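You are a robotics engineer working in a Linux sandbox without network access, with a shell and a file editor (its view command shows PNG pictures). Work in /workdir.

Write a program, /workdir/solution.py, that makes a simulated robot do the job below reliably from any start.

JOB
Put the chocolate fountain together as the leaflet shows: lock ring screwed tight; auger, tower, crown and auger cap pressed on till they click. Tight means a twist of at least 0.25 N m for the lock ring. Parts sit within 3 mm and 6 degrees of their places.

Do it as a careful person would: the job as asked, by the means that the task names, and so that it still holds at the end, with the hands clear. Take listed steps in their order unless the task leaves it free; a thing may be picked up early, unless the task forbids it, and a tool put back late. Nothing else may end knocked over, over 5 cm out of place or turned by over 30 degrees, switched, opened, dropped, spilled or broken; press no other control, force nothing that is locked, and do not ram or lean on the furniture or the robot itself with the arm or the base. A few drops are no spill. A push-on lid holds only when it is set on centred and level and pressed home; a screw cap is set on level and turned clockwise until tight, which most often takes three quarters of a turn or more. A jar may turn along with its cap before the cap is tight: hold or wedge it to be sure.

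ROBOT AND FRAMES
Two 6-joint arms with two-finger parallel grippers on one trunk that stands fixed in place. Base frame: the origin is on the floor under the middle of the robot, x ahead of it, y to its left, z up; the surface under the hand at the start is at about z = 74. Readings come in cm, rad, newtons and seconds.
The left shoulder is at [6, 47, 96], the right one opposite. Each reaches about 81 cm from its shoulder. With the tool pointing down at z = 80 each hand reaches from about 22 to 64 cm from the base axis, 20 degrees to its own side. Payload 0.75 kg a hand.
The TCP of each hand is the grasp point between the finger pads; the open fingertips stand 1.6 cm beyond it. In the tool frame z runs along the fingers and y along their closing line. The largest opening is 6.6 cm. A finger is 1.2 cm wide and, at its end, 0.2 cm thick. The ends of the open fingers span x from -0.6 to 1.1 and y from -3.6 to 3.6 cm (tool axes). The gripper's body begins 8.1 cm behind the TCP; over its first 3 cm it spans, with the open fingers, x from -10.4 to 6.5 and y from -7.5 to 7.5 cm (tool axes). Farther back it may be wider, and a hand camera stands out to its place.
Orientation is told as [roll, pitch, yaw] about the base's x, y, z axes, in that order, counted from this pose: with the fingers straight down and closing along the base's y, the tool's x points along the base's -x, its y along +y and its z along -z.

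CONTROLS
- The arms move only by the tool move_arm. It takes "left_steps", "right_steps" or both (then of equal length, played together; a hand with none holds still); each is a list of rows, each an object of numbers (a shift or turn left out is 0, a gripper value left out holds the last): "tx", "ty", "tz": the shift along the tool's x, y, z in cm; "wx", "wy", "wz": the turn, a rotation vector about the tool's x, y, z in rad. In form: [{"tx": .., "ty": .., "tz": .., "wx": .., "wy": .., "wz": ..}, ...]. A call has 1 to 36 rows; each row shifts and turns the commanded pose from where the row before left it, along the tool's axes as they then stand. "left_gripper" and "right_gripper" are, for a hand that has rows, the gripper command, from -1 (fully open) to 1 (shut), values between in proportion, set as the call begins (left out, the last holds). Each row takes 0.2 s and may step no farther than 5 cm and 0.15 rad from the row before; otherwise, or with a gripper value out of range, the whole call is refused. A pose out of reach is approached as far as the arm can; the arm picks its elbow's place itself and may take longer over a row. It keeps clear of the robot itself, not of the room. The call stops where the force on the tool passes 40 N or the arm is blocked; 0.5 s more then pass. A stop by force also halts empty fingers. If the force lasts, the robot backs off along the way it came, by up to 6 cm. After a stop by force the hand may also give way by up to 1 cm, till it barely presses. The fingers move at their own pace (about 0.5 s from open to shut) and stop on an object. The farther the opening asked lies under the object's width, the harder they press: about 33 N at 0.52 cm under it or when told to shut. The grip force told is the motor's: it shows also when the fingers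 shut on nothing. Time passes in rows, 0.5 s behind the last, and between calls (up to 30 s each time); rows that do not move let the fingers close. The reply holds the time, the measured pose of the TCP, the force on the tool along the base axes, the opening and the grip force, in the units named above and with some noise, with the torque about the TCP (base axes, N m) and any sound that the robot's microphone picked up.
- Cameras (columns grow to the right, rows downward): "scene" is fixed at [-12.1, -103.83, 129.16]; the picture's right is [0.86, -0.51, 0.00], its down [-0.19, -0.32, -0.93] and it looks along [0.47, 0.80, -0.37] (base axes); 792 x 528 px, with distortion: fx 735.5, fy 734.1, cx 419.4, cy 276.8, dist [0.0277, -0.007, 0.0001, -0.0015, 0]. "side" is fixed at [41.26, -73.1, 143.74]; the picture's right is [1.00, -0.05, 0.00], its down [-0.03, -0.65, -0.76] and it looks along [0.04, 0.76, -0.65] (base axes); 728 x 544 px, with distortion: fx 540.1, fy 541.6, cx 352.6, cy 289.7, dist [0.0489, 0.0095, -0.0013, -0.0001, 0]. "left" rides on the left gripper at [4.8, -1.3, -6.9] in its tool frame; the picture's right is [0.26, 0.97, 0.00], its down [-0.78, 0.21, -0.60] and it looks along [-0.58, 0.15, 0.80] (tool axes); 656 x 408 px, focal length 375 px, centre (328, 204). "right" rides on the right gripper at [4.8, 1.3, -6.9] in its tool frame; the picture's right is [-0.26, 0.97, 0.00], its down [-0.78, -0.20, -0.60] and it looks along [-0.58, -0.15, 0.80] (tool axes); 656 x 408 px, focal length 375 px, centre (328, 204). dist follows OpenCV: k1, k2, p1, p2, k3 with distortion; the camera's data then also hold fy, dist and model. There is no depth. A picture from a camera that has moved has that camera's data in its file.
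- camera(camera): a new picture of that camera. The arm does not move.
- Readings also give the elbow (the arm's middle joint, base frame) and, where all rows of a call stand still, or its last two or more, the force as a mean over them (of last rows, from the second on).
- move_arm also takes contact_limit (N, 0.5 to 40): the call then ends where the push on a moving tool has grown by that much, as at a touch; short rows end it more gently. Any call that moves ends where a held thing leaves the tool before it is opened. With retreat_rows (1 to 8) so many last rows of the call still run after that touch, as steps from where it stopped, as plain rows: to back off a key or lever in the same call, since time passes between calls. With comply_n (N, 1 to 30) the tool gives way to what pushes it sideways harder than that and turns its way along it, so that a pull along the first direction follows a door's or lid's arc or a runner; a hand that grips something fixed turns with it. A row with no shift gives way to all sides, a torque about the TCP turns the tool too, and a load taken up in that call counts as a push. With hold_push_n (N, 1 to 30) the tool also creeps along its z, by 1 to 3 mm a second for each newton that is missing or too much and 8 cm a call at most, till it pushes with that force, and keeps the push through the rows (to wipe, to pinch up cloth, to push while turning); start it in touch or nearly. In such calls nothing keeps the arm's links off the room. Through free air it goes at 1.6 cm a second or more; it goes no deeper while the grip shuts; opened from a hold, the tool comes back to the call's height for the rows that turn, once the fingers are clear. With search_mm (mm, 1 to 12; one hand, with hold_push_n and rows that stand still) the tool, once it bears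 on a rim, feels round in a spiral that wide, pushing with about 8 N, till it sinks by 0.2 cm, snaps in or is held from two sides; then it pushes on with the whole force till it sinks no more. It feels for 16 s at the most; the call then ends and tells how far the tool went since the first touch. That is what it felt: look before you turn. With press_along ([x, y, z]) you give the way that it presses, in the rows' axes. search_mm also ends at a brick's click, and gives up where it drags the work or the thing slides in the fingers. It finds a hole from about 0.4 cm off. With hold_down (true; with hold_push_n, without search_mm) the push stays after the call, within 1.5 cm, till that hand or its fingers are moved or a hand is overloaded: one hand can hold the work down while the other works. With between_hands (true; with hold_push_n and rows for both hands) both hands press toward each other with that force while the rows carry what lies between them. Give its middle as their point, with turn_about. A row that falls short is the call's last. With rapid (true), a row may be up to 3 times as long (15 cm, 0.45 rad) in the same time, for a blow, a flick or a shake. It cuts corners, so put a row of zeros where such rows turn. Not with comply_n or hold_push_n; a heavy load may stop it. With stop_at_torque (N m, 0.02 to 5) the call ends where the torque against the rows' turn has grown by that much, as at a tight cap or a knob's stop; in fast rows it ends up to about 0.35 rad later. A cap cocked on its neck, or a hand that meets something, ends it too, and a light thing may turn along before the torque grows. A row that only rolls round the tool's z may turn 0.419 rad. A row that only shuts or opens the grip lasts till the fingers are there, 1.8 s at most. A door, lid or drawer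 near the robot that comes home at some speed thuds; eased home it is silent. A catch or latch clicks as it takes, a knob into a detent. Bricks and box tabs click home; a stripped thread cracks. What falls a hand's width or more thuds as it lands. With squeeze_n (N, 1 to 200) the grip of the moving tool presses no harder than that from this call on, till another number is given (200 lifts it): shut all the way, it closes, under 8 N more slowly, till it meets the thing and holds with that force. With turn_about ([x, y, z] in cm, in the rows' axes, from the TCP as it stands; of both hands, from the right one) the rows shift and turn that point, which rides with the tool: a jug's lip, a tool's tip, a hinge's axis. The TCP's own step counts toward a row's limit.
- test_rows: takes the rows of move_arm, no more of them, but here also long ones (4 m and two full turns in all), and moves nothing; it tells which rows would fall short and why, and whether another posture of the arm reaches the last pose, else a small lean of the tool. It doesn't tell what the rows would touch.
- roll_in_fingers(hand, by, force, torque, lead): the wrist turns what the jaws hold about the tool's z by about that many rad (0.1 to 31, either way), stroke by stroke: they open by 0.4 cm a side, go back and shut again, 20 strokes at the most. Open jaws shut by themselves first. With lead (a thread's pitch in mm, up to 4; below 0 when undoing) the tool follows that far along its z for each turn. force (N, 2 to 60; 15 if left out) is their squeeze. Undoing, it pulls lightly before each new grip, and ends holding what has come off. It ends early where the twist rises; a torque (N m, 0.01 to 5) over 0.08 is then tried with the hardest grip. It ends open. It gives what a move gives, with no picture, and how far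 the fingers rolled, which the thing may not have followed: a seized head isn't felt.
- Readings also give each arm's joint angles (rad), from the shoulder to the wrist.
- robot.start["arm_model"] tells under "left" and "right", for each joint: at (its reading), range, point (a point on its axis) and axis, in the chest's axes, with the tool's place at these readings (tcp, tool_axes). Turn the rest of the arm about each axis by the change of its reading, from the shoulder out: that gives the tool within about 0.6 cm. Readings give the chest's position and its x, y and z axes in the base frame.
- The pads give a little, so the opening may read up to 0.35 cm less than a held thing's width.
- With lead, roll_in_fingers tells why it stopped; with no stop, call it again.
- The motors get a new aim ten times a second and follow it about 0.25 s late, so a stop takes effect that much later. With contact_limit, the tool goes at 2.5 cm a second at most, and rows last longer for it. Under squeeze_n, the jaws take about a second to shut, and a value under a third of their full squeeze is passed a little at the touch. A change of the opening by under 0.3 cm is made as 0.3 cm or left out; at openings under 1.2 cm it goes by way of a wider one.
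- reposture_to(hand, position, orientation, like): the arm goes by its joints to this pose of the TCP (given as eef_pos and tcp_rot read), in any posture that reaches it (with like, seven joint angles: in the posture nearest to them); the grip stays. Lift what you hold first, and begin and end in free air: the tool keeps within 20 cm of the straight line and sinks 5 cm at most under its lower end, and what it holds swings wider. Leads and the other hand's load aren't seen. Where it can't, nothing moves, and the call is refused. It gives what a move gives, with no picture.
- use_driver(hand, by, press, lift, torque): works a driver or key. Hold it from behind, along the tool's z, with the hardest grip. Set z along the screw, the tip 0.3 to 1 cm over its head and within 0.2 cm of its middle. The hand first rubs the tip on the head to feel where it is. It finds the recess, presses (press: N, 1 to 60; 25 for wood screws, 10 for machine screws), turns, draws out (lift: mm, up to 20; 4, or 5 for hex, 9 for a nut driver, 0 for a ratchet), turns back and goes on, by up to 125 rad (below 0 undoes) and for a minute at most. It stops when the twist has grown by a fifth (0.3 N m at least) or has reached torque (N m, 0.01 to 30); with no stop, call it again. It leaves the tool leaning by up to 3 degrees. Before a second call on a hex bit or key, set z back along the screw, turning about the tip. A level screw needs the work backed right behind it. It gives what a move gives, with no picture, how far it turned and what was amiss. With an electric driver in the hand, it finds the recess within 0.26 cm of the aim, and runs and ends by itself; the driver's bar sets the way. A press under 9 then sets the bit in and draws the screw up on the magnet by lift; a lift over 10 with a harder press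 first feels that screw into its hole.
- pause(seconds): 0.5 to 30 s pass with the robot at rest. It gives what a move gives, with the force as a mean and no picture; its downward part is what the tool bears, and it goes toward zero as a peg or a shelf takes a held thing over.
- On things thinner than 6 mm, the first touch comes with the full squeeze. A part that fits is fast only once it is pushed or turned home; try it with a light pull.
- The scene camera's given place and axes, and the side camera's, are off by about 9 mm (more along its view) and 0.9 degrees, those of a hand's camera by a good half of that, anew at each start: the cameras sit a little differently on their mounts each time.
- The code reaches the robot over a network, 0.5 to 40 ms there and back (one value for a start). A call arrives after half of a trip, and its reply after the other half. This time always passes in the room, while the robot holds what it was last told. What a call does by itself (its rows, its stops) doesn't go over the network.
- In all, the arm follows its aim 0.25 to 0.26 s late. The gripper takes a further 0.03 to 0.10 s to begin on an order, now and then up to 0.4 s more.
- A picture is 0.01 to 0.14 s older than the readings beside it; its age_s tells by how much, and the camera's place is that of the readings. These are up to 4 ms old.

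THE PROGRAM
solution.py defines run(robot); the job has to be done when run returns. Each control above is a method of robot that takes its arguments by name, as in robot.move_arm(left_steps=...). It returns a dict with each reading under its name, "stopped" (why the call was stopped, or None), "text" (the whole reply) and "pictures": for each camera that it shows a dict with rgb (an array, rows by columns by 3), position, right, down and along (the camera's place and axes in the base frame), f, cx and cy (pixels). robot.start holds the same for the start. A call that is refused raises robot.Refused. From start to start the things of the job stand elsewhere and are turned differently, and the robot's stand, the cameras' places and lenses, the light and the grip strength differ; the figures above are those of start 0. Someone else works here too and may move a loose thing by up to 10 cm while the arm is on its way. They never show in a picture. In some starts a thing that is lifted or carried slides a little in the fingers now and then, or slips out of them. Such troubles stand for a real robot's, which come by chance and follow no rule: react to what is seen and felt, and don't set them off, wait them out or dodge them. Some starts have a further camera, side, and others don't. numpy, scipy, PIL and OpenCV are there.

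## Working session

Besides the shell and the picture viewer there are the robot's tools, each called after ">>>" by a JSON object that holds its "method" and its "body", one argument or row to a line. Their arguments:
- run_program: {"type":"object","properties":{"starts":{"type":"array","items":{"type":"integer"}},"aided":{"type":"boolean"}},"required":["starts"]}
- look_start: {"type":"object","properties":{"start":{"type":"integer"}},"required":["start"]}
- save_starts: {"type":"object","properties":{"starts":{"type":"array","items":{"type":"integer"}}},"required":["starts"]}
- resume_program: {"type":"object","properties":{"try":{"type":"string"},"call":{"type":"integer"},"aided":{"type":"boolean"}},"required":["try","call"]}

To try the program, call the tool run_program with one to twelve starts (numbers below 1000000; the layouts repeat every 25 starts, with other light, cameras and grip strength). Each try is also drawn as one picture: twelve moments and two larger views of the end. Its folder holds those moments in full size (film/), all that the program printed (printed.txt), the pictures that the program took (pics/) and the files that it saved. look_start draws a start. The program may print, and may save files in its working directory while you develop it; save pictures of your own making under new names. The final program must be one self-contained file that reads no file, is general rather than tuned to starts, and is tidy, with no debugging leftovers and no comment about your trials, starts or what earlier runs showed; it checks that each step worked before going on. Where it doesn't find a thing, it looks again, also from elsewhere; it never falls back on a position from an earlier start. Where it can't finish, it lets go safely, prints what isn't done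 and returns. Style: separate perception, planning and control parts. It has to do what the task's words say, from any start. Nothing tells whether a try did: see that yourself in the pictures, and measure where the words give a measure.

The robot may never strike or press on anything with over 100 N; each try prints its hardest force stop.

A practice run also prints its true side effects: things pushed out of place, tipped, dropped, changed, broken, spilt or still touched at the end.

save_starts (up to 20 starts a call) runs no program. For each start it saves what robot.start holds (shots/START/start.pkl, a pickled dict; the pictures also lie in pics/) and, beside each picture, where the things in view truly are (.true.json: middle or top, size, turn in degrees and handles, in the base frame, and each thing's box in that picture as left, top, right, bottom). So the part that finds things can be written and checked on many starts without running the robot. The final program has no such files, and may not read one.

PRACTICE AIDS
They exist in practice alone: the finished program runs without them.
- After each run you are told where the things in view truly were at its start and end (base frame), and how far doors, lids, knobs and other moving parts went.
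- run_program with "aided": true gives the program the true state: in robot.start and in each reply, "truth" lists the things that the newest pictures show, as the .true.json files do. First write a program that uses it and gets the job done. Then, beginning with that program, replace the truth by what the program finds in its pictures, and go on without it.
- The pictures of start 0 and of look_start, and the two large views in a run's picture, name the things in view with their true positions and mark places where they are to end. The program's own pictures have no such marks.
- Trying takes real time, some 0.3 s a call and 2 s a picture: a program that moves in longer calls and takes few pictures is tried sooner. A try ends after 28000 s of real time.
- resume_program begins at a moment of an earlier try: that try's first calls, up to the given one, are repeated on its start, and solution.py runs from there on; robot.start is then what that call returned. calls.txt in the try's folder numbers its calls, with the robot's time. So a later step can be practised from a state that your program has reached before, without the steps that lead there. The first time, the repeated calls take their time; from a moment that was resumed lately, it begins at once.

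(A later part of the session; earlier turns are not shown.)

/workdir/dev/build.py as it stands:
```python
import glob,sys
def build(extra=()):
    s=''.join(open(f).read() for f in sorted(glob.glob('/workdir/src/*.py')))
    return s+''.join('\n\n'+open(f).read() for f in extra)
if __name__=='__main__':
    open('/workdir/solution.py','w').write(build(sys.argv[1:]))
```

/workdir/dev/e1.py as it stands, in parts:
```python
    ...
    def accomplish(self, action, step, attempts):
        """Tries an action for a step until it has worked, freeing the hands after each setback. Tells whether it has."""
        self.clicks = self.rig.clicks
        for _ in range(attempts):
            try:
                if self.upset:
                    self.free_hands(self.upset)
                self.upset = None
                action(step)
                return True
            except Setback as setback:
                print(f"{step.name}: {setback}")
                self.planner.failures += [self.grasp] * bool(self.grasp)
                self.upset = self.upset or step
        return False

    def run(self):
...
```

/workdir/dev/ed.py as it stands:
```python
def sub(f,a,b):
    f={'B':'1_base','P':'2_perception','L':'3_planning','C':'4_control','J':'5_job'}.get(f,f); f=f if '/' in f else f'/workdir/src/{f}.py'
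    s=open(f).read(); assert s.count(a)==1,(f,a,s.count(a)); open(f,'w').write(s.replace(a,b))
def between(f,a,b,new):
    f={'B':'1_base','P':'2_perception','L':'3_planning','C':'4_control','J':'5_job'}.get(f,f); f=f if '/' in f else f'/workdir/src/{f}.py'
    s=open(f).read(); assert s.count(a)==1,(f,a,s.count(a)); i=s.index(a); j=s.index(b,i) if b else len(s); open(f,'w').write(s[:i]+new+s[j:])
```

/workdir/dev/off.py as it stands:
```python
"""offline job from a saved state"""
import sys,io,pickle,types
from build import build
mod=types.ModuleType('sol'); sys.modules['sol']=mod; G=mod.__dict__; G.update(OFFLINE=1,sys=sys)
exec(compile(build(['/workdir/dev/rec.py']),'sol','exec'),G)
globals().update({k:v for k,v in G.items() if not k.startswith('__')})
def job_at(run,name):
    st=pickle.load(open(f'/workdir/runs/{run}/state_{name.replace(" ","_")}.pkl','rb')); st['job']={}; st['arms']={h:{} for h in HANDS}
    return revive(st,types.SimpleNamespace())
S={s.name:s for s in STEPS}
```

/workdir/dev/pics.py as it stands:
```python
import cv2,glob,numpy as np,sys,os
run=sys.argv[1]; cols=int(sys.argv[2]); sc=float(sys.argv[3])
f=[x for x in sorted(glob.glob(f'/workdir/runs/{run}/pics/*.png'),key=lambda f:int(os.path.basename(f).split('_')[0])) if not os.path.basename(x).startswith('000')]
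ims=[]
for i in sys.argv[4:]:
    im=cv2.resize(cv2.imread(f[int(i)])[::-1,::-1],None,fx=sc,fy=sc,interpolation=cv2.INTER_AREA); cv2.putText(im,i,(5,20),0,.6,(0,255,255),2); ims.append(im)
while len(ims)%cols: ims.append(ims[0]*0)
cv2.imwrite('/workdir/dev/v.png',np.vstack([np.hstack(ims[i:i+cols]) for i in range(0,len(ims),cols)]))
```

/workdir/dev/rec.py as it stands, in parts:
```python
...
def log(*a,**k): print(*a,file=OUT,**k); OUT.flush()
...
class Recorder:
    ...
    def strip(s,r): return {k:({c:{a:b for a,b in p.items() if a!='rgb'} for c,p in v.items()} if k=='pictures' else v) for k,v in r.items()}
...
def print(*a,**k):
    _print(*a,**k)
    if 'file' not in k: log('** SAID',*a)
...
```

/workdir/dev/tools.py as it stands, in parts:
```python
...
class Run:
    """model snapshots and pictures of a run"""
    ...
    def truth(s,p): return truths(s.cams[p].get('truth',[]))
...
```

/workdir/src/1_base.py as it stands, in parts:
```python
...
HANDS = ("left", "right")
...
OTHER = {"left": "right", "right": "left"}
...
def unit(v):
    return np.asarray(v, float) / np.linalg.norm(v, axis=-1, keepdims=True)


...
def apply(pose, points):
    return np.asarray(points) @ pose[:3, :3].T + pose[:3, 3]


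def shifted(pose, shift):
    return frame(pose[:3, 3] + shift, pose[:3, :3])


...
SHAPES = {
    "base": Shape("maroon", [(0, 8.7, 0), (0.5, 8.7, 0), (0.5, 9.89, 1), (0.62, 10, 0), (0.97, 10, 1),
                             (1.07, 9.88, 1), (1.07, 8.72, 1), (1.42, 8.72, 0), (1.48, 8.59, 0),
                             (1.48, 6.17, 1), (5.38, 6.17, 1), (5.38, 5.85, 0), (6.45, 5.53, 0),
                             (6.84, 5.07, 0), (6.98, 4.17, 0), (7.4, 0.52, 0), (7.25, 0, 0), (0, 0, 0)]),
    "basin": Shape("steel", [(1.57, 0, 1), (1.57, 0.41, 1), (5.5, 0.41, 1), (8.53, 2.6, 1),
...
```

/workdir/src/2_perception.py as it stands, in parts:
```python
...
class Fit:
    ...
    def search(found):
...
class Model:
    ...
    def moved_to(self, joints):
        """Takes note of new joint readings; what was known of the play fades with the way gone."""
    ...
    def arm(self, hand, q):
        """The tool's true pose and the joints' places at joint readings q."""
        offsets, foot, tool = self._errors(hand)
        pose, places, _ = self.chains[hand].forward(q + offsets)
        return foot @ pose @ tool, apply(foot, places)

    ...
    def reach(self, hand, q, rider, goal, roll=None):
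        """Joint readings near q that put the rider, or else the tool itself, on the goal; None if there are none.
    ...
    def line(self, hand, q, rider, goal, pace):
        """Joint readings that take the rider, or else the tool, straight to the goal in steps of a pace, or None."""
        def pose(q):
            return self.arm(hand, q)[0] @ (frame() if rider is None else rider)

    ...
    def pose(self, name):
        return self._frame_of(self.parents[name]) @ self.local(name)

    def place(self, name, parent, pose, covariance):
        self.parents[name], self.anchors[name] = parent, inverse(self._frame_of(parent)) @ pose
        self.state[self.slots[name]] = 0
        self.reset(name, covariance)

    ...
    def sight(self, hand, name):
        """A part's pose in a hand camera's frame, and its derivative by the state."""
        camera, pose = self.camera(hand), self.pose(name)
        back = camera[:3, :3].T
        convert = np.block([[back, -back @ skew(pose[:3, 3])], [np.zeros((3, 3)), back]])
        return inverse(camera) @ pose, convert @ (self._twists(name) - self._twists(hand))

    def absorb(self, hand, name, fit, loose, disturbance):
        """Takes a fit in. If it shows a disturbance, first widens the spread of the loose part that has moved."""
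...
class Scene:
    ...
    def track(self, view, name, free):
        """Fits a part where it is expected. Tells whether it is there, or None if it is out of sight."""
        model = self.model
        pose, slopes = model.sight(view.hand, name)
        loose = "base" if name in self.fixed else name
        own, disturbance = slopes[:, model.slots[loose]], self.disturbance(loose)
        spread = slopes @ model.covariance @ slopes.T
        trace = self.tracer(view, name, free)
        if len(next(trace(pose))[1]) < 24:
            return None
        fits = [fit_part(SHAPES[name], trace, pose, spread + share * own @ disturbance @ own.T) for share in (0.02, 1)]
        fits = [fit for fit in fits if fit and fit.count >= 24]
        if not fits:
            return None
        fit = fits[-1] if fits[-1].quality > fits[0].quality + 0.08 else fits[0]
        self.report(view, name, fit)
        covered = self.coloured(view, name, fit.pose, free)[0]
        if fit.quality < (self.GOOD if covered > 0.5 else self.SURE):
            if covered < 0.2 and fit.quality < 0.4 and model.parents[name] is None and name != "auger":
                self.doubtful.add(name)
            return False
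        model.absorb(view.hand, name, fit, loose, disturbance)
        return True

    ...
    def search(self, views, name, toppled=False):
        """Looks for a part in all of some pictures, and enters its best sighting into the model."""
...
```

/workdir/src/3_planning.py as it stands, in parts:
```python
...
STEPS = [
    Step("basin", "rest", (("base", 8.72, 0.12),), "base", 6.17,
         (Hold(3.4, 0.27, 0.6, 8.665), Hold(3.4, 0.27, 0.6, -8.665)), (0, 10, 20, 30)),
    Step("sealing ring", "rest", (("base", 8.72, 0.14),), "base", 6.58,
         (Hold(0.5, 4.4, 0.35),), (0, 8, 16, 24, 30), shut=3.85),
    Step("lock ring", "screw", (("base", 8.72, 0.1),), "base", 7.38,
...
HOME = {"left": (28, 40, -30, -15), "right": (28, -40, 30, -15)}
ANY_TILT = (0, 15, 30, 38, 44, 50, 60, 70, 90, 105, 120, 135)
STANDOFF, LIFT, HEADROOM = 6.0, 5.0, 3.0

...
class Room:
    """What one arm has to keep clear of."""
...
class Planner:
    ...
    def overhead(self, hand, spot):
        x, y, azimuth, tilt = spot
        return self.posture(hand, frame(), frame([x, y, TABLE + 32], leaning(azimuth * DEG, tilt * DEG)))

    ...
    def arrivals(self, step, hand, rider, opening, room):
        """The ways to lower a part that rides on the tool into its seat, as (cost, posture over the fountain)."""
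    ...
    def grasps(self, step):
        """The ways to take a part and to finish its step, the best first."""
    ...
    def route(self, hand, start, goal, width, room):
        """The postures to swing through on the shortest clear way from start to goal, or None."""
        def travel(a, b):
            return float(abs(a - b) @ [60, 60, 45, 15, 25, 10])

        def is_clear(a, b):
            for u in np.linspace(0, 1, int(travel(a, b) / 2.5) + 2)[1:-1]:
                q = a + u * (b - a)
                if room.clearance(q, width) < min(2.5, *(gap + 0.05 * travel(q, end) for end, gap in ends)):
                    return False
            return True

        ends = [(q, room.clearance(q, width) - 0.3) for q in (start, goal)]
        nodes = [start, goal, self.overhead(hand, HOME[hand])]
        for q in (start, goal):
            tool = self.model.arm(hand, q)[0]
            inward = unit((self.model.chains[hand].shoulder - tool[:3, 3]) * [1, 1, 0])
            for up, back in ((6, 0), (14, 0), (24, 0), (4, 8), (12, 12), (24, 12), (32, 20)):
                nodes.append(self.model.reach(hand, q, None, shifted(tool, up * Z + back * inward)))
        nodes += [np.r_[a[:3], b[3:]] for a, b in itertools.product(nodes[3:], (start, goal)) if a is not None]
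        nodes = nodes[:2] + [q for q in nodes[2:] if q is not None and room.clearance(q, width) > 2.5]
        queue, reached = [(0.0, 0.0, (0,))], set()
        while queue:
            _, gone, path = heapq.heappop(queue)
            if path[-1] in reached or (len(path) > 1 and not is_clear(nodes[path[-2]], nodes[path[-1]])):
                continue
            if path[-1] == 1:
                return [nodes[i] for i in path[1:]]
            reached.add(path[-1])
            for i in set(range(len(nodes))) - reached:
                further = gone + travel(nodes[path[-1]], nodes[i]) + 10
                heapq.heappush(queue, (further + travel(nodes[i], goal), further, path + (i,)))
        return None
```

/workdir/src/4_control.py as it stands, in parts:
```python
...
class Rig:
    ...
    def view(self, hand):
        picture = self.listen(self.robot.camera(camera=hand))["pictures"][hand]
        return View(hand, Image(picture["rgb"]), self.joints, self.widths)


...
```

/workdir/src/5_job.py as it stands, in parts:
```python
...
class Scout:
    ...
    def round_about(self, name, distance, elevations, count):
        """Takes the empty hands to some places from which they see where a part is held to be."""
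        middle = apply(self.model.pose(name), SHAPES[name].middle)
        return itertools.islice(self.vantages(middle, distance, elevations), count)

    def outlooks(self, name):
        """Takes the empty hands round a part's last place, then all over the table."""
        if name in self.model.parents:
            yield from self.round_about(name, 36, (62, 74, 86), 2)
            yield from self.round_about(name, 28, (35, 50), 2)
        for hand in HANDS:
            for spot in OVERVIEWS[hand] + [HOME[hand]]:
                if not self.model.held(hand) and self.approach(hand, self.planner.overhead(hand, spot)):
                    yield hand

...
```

```bash
cd /workdir/dev; sed -n 659,690p ../runs/027_start27/log.txt | cut -c1-170 | grep -v "repo"; python - <<'E'
from tools import *
R=Run('027_start27')
for p in (126,127,128,136,137,138,139,140,141,142,143,144):
    T=R.truth(p)
    if 'tower' in T: print(p,apply(T['tower'],SHAPES['tower'].middle).round(1),T['tower'][:3,2].round(2))
E
python pics.py 027_start27 3 0.7 127 137 138 139 140 141
```

```text
  #362 P135 l basin:0.87/30 auger cap:1.00/26 
  #364 P136 r small tier:0.84/115 
  #366 P137 r 
  #368 P138 r medium tier:0.86/113 
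  #370 P139 r base:0.64/80 basin:0.79/229 lock ring:0.81/63 auger:0.90/152 
  #372 P140 r base:0.82/87 basin:0.74/220 (disturbed) large tier:0.92/119 small tier:0.98/98 crown:0.70/132 lock ring:0.87/63 auger cap:1.00/24 auger:0.94/64 
  #374 P141 r tower:0.89/300 
== take tower
  #375 t=440.5 move r1 (53.83 -21.08 90.50) F(-2 -2 1) T0.01 w 6.17 0.0
  #377 P142 r tower:0.79/269 
  #378 t=444.2 move r3 (63.64 -14.32 78.68) F(-12 -6 3) T-0.02 w 6.17 0.1
  #379 P143 r tower:0.93/333 
  #380 t=445.5 move r3 (64.91 -14.06 76.46) F(-13 -10 2) T-0.01 w 6.17 0.0
  #381 P144 r tower:0.94/319 
  #382 t=446.4 move r1 (65.08 -13.95 76.56) F(-0 1 -1) T-0.14 w 6.17 0.0
  #383 t=447.3 move r1 (65.11 -13.99 76.56) F(9 6 -1) T-0.02 w 6.17 0.1
  #384 t=448.1 move r1 (65.03 -14.03 76.41) F(10 8 -2) T0.02 w 6.17 0.0
  #385 t=448.8 move r1 (65.13 -14.27 76.43) F(-2 -1 0) T0.10 w 6.17 0.1
    settled False (0.00 -0.08 0.04) (-0.2 -0.5) q (34 66 42 -24 46 -124)
    took right tilt 65 cost 2.2
  #386 t=450.4 move r1 (65.10 -14.20 76.40) F(5 4 1) T-0.01 w 4.1 33.0
== bring tower
  #387 t=452.0 move r5 (65.02 -14.16 81.01) F(0 2 -5) T0.02 w 4.1 33.7
  #388 P145 r tower:0.96/255 
126 [ 64.9 -39.3  81.2] [-0.82  0.56 -0.1 ]
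127 [ 65.3 -14.7  76.2] [ 0.69  0.72 -0.1 ]
128 [ 65.3 -14.7  76.2] [ 0.69  0.72 -0.1 ]
136 [ 65.3 -14.7  76.2] [ 0.69  0.72 -0.1 ]
137 [ 65.3 -14.7  76.2] [ 0.69  0.72 -0.1 ]
138 [ 65.3 -14.7  76.2] [ 0.69  0.72 -0.1 ]
139 [ 65.3 -14.7  76.2] [ 0.69  0.72 -0.1 ]
140 [ 65.3 -14.7  76.2] [ 0.69  0.72 -0.1 ]
141 [ 65.3 -14.7  76.2] [ 0.69  0.72 -0.1 ]
142 [ 65.3 -14.7  76.2] [ 0.69  0.72 -0.1 ]
143 [ 65.3 -14.7  76.2] [ 0.69  0.72 -0.1 ]
144 [ 65.3 -14.7  76.2] [ 0.69  0.72 -0.1 ]
```

View /workdir/dev/v.png

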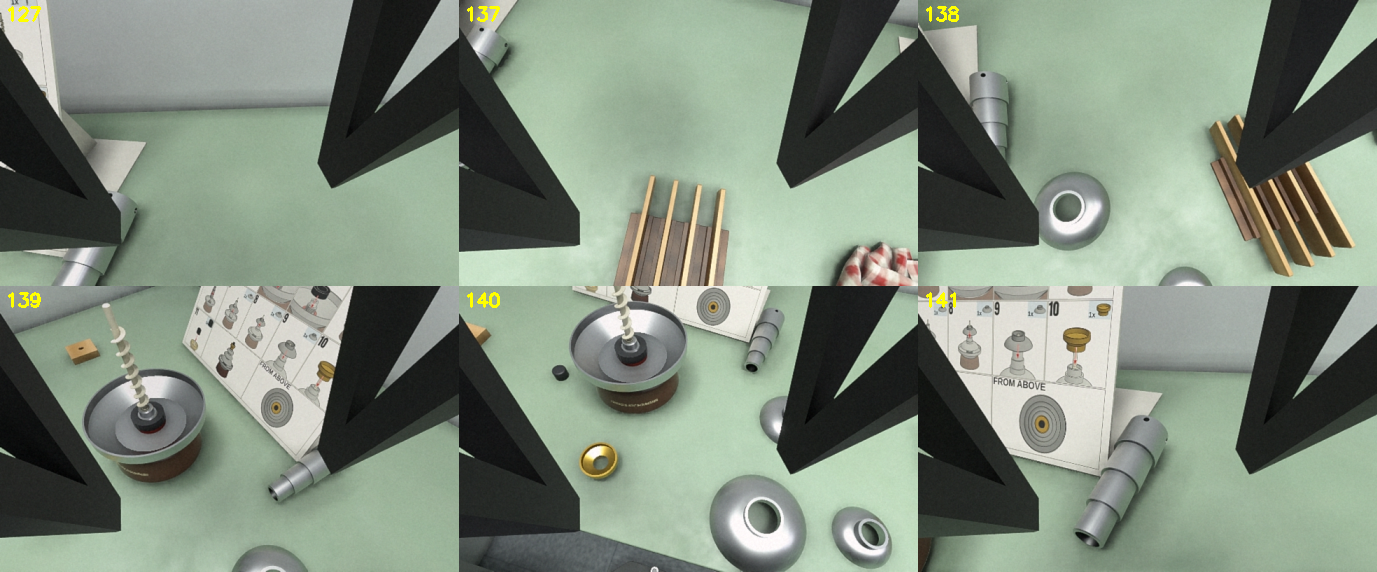

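```bash
cd /workdir/dev; cat > carry.py <<'E'
import sys,re
for run in sys.argv[1:]:
    out=[];cur=None
    for l in open(f'/workdir/runs/{run}/log.txt'):
        if l.startswith('== bring'): cur=[l.split(None,2)[2].strip()[:9]]; out.append(cur)
        elif l.startswith('== '): cur=None
        elif cur is not None:
            m=re.search(r'(repo|move) [lr]\d+ \(([-\d.]+) ([-\d.]+) ([-\d.]+)\)',l)
            if m: cur.append('%.0f'%(float(m.group(4))-74))
    print(run,' | '.join(c[0]+' '+','.join(c[1:]) for c in out))
E
python carry.py 027_start{12,8,25,26,27,28} 026_start{6,7,9,10,13,14}; sed -n '/^SHAPES/,/^}/p' ../src/1_base.py; grep -l "left the tool" ../runs/*/log.txt | tr '\n' ' '
```

```text
027_start12 basin 9,24,17 | sealing r 7,32,15 | lock ring 7,15,15 | auger 22,30,30 | tower 7,41,37,34 | large tie 10,51,51,47,33 | medium ti 9,51,32 | small tie 8,35,32 | crown 8,58,31 | auger cap 7,38,30
027_start8 basin 9,16,17 | sealing r 7,20,15 | lock ring 7,13,19,15 | auger 21,48,29 | tower 8,19,28,37,34 | large tie 9,68,52,33 | medium ti 9,52,32 | small tie 8,36,32 | crown 8,56,32 | crown 8,21,36,32 | auger cap 7,31,30
027_start25 basin 9,26,17 | sealing r 7,15,15 | lock ring 7,24,16 | auger 22,31,29 | tower 7,16,21,26,35,44,35 | large tie 10,18,52,51,46,33 | medium ti 9,46,32 | small tie 8,37,32 | crown 8,32,32 | auger cap 8,42,31
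027_start26 basin 9,24,17 | sealing r 7,18,15 | lock ring 7,21,15 | auger 21,31,29 | tower 8,16,34,33 | large tie 9,26,34,42,32 | medium ti 9,41,32 | small tie 8,60,54,47,32 | crown 8,55,31 | auger cap 7,39,30
027_start27 basin 9,16,17 | sealing r 7,27,15 | lock ring 7,19,16 | auger 21,39,29 | tower 8,18 | tower 7,23,39,35 | large tie 9,36,32 | medium ti 8,55,32 | small tie 9,35,31 | crown 8,36,31 | auger cap 7,16,55,30
027_start28 basin 9,22,17 | sealing r 7,23,15 | lock ring 7,14,23,15 | auger 22,56,30 | tower 7,47,39,34 | large tie 9,39,32 | medium ti 9,57,32 | small tie 8,57,53,46,31 | crown 8,44,31 | auger cap 7,48,31
026_start6 basin 9,24,17 | sealing r 7,14,15 | lock ring 7,24,15 | auger 21,47,29 | tower 7,45,35 | large tie 8,19,36,33 | medium ti 9,59,32 | small tie 8,34,32,32 | crown 8,50,32 | auger cap 7,41,30
026_start7 basin 9,24,17 | sealing r 7,44,15 | lock ring 7,24,15 | auger 21,47,28 | tower 7,42,35 | large tie 10,22,30,37,33 | medium ti 9,56,32 | small tie 9,45,32 | crown 8,15,42,32 | auger cap 7,40,30
026_start9 basin 9,21,17 | sealing r 7,13,22,15 | lock ring 7,19,15 | auger 22,39,30 | tower 7,17,27,37,33 | large tie 9,24,42,33 | medium ti 9,16,49,32 | small tie 8,41,32 | crown 8,56,31 | auger cap 7,45,30
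026_start10 basin 9,25,17 | sealing r 7,14,15 | lock ring 7,18,15 | auger 21,32,30 | tower 7,43,35 | large tie 9,18,30,42,33 | medium ti 9,21,33,32 | small tie 9,14,20,35,32 | crown 8,51,31 | auger cap 7,36,30
026_start13 basin 9,25,17 | sealing r 7,24,15 | lock ring 7,21,16 | auger 22,32,30 | tower 7,21,44,35 | large tie 9,18,53,45,32 | medium ti 9,57,32 | small tie 9,14,20,36,32 | crown 8,43,32 | auger cap 8,58,31
026_start14 basin 9,25,17 | sealing r 7,25,15 | lock ring 7,22,15 | auger 22,29,30 | tower 8,49,45,41,34 | large tie 9,17,27,36,32 | medium ti 9,56,31 | small tie 9,14,22,35,31 | crown 8,57,52,46,31 | auger cap 7,52,30
SHAPES = {
    "base": Shape("maroon", [(0, 8.7, 0), (0.5, 8.7, 0), (0.5, 9.89, 1), (0.62, 10, 0), (0.97, 10, 1),
                             (1.07, 9.88, 1), (1.07, 8.72, 1), (1.42, 8.72, 0), (1.48, 8.59, 0),
                             (1.48, 6.17, 1), (5.38, 6.17, 1), (5.38, 5.85, 0), (6.45, 5.53, 0),
                             (6.84, 5.07, 0), (6.98, 4.17, 0), (7.4, 0.52, 0), (7.25, 0, 0), (0, 0, 0)]),
    "basin": Shape("steel", [(1.57, 0, 1), (1.57, 0.41, 1), (5.5, 0.41, 1), (8.53, 2.6, 1),
                             (8.53, 4, 1), (8.8, 4, 1), (8.8, 2.39, 1), (5.52, 0, 1)]),
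    "large tier": tier(2.14, 2.51, 3.5, [(6.81, 2.37), (3.3, 2.24), (4.2, 2.0), (5.3, 1.6), (6.2, 0.92)]),
    "medium tier": tier(1.82, 2.19, 3.1, [(5.36, 1.97), (2.8, 1.88), (3.4, 1.7), (4.2, 1.34), (4.92, 0.75)]),
    "small tier": tier(1.5, 1.86, 2.7, [(4.02, 1.6), (2.25, 1.53), (2.7, 1.37), (3.25, 1.06), (3.72, 0.6)]),
    "tower": Shape("steel", [(1.13, 0, 1), (1.13, 13.5, 1), (1.45, 13.46, 1), (1.45, 10.83, 1),
                             (1.76, 10.82, 1), (1.76, 7.54, 1), (2.08, 7.53, 1), (2.08, 4.06, 1),
                             (2.42, 4.05, 1), (2.42, 0, 1)]),
    "crown": Shape("gold", [(1.52, 0, 1), (1.52, 0.96, 0), (1.14, 0.96, 1), (1.14, 1.32, 1), (2.44, 1.82, 1),
                            (2.44, 2.6, 1), (2.68, 2.6, 1), (2.68, 1.7, 1), (1.8, 1.15, 1), (1.8, 0, 1)]),
    "lock ring": Shape("black", [(1.53, 0, 1), (1.53, 1.4, 1), (2.46, 1.4, 1), (2.46, 0, 1)]),
    "sealing ring": Shape("red", [(1.6, 0, 1), (1.6, 0.8, 1), (2.27, 0.8, 1), (2.27, 0, 1)]),
    "auger cap": Shape("black", [(0, 1.8, 0), (0.99, 1.8, 0), (1.15, 1.69, 0), (1.21, 1.55, 0),
                                 (1.21, 0, 1), (0, 0, 0)]),
    "block": Shape("gold", [(0, 1.8, 0), (3, 1.8, 0), (3, 0, 0), (0, 0, 0)], bulk=1.2),
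    "auger": Auger("steel", [(0, 16.6, 0), (0.28, 16.6, 0), (0.38, 16.5, 0), (0.38, 14.3, 0), (0.42, 14, 0),
                             (0.42, 1.8, 0), (0.45, 1.4, 0), (0.45, 0.06, 0), (0.39, 0, 0), (0, 0, 0)], bulk=0.55),
}
../runs/022_start2/log.txt ../runs/023_start1/log.txt ../runs/023_start2/log.txt ../runs/024_start5/log.txt ../runs/024_start8/log.txt ../runs/025_start7/log.txt ../runs/025_start8/log.txt ../runs/025_start9/log.txt ../runs/027_start27/log.txt 
```

```bash
cd /workdir/dev; cat > t_route.py <<'E'
from off import *
import time
def out(*a): sys.stdout.write(' '.join(map(str,a))); sys.stdout.flush()
tot=[]
for run in sys.argv[1:]:
    out('\n',run)
    for st in STEPS:
        job=job_at(run,st.name); m=job.model; pl=job.planner
        if st.name not in m.parents: continue
        gs=pl.grasps(st)
        if not gs: continue
        g=gs[0]; h=g.hand; o=OTHER[h]
        q=m.line(h,g.posture,None,shifted(m.arm(h,g.posture)[0],Z*LIFT),LIFT)[-1]
        qo=pl.overhead(o,HOME[o]); m.moved_to({h:q,o:qo}); m.place(st.name,h,m.tool(h)@g.rider,0.0)
        c,arr=min(pl.arrivals(st,h,g.rider,g.hold.opening,Room(job.scene,h)),key=lambda i:i[0])
        t=time.time(); p=pl.route(h,q,arr,g.hold.width,Room(job.scene,h,[qo])); t=time.time()-t
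        if p is None: out(' |',st.name[:6],'NONE'); continue
        p=[q]+p; zs=[m.arm(h,a+u*(b-a))[0][2,3]-74 for a,b in zip(p,p[1:]) for u in np.linspace(0,1,10)]
        tot.append((max(zs)-zs[-1],len(p)-1,t,sum(abs(a-b)@[60,60,45,15,25,10] for a,b in zip(p,p[1:])))); out(' |',st.name[:3],'+%.0f/%d'%(max(zs)-zs[-1],len(p)-1))
out('\nmean over, hops, t, travel',np.mean(tot,0),'\n')
E
python t_route.py 027_start{12,8,25,28} > /tmp/a.txt 2>&1
cat > e2.py <<'E'
from ed import *
between('L','''        for q in (start, goal):
            tool = self.model.arm(hand, q)[0]
            inward =''','''        nodes += [np.r_''','''        tools = [self.model.arm(hand, q)[0] for q in (start, goal)]
        for q, tool, far in zip((start, goal), tools, tools[::-1]):
            inward, onward = (unit((point - tool[:3, 3]) * [1, 1, 0] + 1e-6)
                              for point in (self.model.chains[hand].shoulder, far[:3, 3]))
            for up, back, on in DETOURS:
                nodes.append(self.model.reach(hand, q, None, shifted(tool, up * Z + back * inward + on * onward)))
''')
sub('L','''        queue, reached = [(0.0, 0.0, (0,))], set()''','''        tolls = [10 + 2 * max(0.0, self.model.arm(hand, q)[0][2, 3] - max(tool[2, 3] for tool in tools)) for q in nodes]
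        queue, reached = [(0.0, 0.0, (0,))], set()''')
sub('L','travel(nodes[path[-1]], nodes[i]) + 10','travel(nodes[path[-1]], nodes[i]) + tolls[i]')
sub('L','''STANDOFF, LIFT, HEADROOM = 6.0, 5.0, 3.0''','''DETOURS = ((6, 0, 0), (14, 0, 0), (24, 0, 0), (4, 8, 0), (12, 12, 0), (24, 12, 0), (32, 20, 0), (2, 0, 10), (2, 0, 18))
STANDOFF, LIFT, HEADROOM = 6.0, 5.0, 3.0''')
sub('L','"""The postures to swing through on the shortest clear way from start to goal, or None."""','''"""The postures to swing through on a short, low and clear way from start to goal, or None.

        It may lead by detours from either end: up, back toward the shoulder, and on toward the other end.
        """''')
sub('P','''            return False
        model.absorb(view.hand, name, fit, loose, disturbance)''','''            return False if fit.count >= 40 or covered < 0.2 else None
        model.absorb(view.hand, name, fit, loose, disturbance)''')
sub('P','"""Fits a part where it is expected. Tells whether it is there, or None if it is out of sight."""','"""Fits a part where it is expected. Tells whether it is there, or None if too little of it shows."""')
sub('J','''        if name in self.model.parents:
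            yield from self.round_about(name, 36, (62, 74, 86), 2)
            yield from self.round_about(name, 28, (35, 50), 2)
        for hand in HANDS:
''','''        hands = HANDS
        if name in self.model.parents:
            yield from self.round_about(name, 36, (62, 74, 86), 2)
            yield from self.round_about(name, 28, (35, 50), 2)
            hands = HANDS if self.model.pose(name)[1, 3] > 0 else HANDS[::-1]
        for hand in hands:
''')
E
python e2.py; python t_route.py 027_start{12,8,25,28} > /tmp/b.txt 2>&1; cat /tmp/a.txt /tmp/b.txt
```

```text
 027_start12 | bas +6/2 | sea +16/2 | loc +0/2 | aug +0/2 | tow +7/2 | lar +18/2 | med +20/2 | sma +1/2 | cro +1/2 | aug +7/2
 027_start8 | bas +2/2 | sea +14/2 | loc +4/3 | aug +18/2 | tow +3/2 | lar +36/2 | med +20/2 | sma +2/2 | cro +24/2 | aug +1/2
 027_start25 | bas +4/2 | sea +0/2 | loc +8/2 | aug +2/2 | tow +16/2 | lar +4/3 | med +13/2 | sma +3/2 | cro +12/2 | aug +1/2
 027_start28 | bas +4/2 | sea +7/2 | loc +7/3 | aug +26/2 | tow +7/2 | lar +2/2 | med +25/2 | sma +2/2 | cro +13/2 | aug +4/2
mean over, hops, t, travel [  9.03   2.08   0.32 121.77] 

 027_start12 | bas +2/2 | sea +2/2 | loc +0/2 | aug +0/2 | tow +1/2 | lar +2/2 | med +0/2 | sma +1/2 | cro +1/2 | aug +2/2
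 027_start8 | bas +2/2 | sea +1/2 | loc +1/3 | aug +1/2 | tow +3/2 | lar +2/3 | med +1/3 | sma +2/2 | cro +2/2 | aug +2/2
 027_start25 | bas +2/2 | sea +0/2 | loc +2/2 | aug +0/2 | tow +2/2 | lar +1/2 | med +2/3 | sma +1/2 | cro +2/3 | aug +2/2
 027_start28 | bas +2/2 | sea +2/2 | loc +2/2 | aug +2/2 | tow +1/2 | lar +2/2 | med +1/2 | sma +2/2 | cro +3/2 | aug +2/2
mean over, hops, t, travel [  1.54   2.12   0.37 118.29] 
```

```bash
cd /workdir/runs; for r in 022_start2 023_start1 023_start2 024_start5 024_start8 025_start7 025_start8 025_start9; do echo "-- $r"; awk '/^== /{s=$0} /^== (mount|put_on|bring)/{m=$0} /left the tool/{print m, "/", s, "/", substr($0,1,95)}' $r/log.txt; done; grep -c "disturbed" 02[67]*/log.txt | tr '\n' ' '
```

```text
-- 022_start2
== bring sealing ring / == watch right -0.5192949610139671 /   #155 t=145.9 move l1 (51.01 5.43 85.31) F(8 -7 1) T0.06 w 3.83 0.1 stopped in row 1 (left han
-- 023_start1
== bring crown / == press crown /   #541 t=582.5 move r4 (33.83 2.41 95.85) F(-2 -3 3) T-0.06 w 3.46 33.2 stopped in row 4 (right
-- 023_start2
== bring medium tier / == bring medium tier /   #459 t=501.8 repo r0 (53.00 -13.76 91.49) F(1 -0 1) T0.10 w 0.0 25.9 stopped (right hand): th
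-- 024_start5
== bring auger / == press auger /   #323 t=394.6 move l4 (37.60 15.75 92.93) F(0 0 -2) T0.02 w 0.0 25.6 stopped in row 4 (left ha
-- 024_start8
== bring lock ring / == watch right 0.0 /   #261 t=307.1 move l1 (51.67 6.13 84.72) F(-1 0 1) T0.23 w 3.52 33.2 stopped in row 1 (left ha
-- 025_start7
== bring medium tier / == bring medium tier /   #449 t=499.9 move r5 (53.49 -15.15 82.48) F(1 0 -1) T0.02 w 0.0 25.8 stopped in row 5 (right 
-- 025_start8
== bring small tier / == bring small tier /   #502 t=524.8 move r5 (32.27 -30.19 81.92) F(2 2 -1) T0.02 w 0.0 25.3 stopped in row 5 (right 
== bring small tier / == bring small tier /   #520 t=547.4 repo r0 (45.64 -2.15 108.65) F(6 4 3) T0.04 w 0.0 25.6 heard: thud stopped (righ
-- 025_start9
== bring medium tier / == bring medium tier /   #410 t=455.0 move r5 (55.10 -0.50 82.51) F(-2 -2 -1) T0.01 w 0.0 24.5 stopped in row 5 (right
026_start10/log.txt:39 026_start12/log.txt:16 026_start13/log.txt:64 026_start14/log.txt:45 026_start6/log.txt:44 026_start7/log.txt:44 026_start8/log.txt:41 026_start9/log.txt:37 027_start12/log.txt:52 027_start25/log.txt:29 027_start26/log.txt:44 027_start27/log.txt:29 027_start28/log.txt:32 027_start8/log.txt:36 
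```

```bash
cd /workdir/dev; python build.py rec.py; python -c "import ast;ast.parse(open('/workdir/solution.py').read())"
```

```text
(no output)
```

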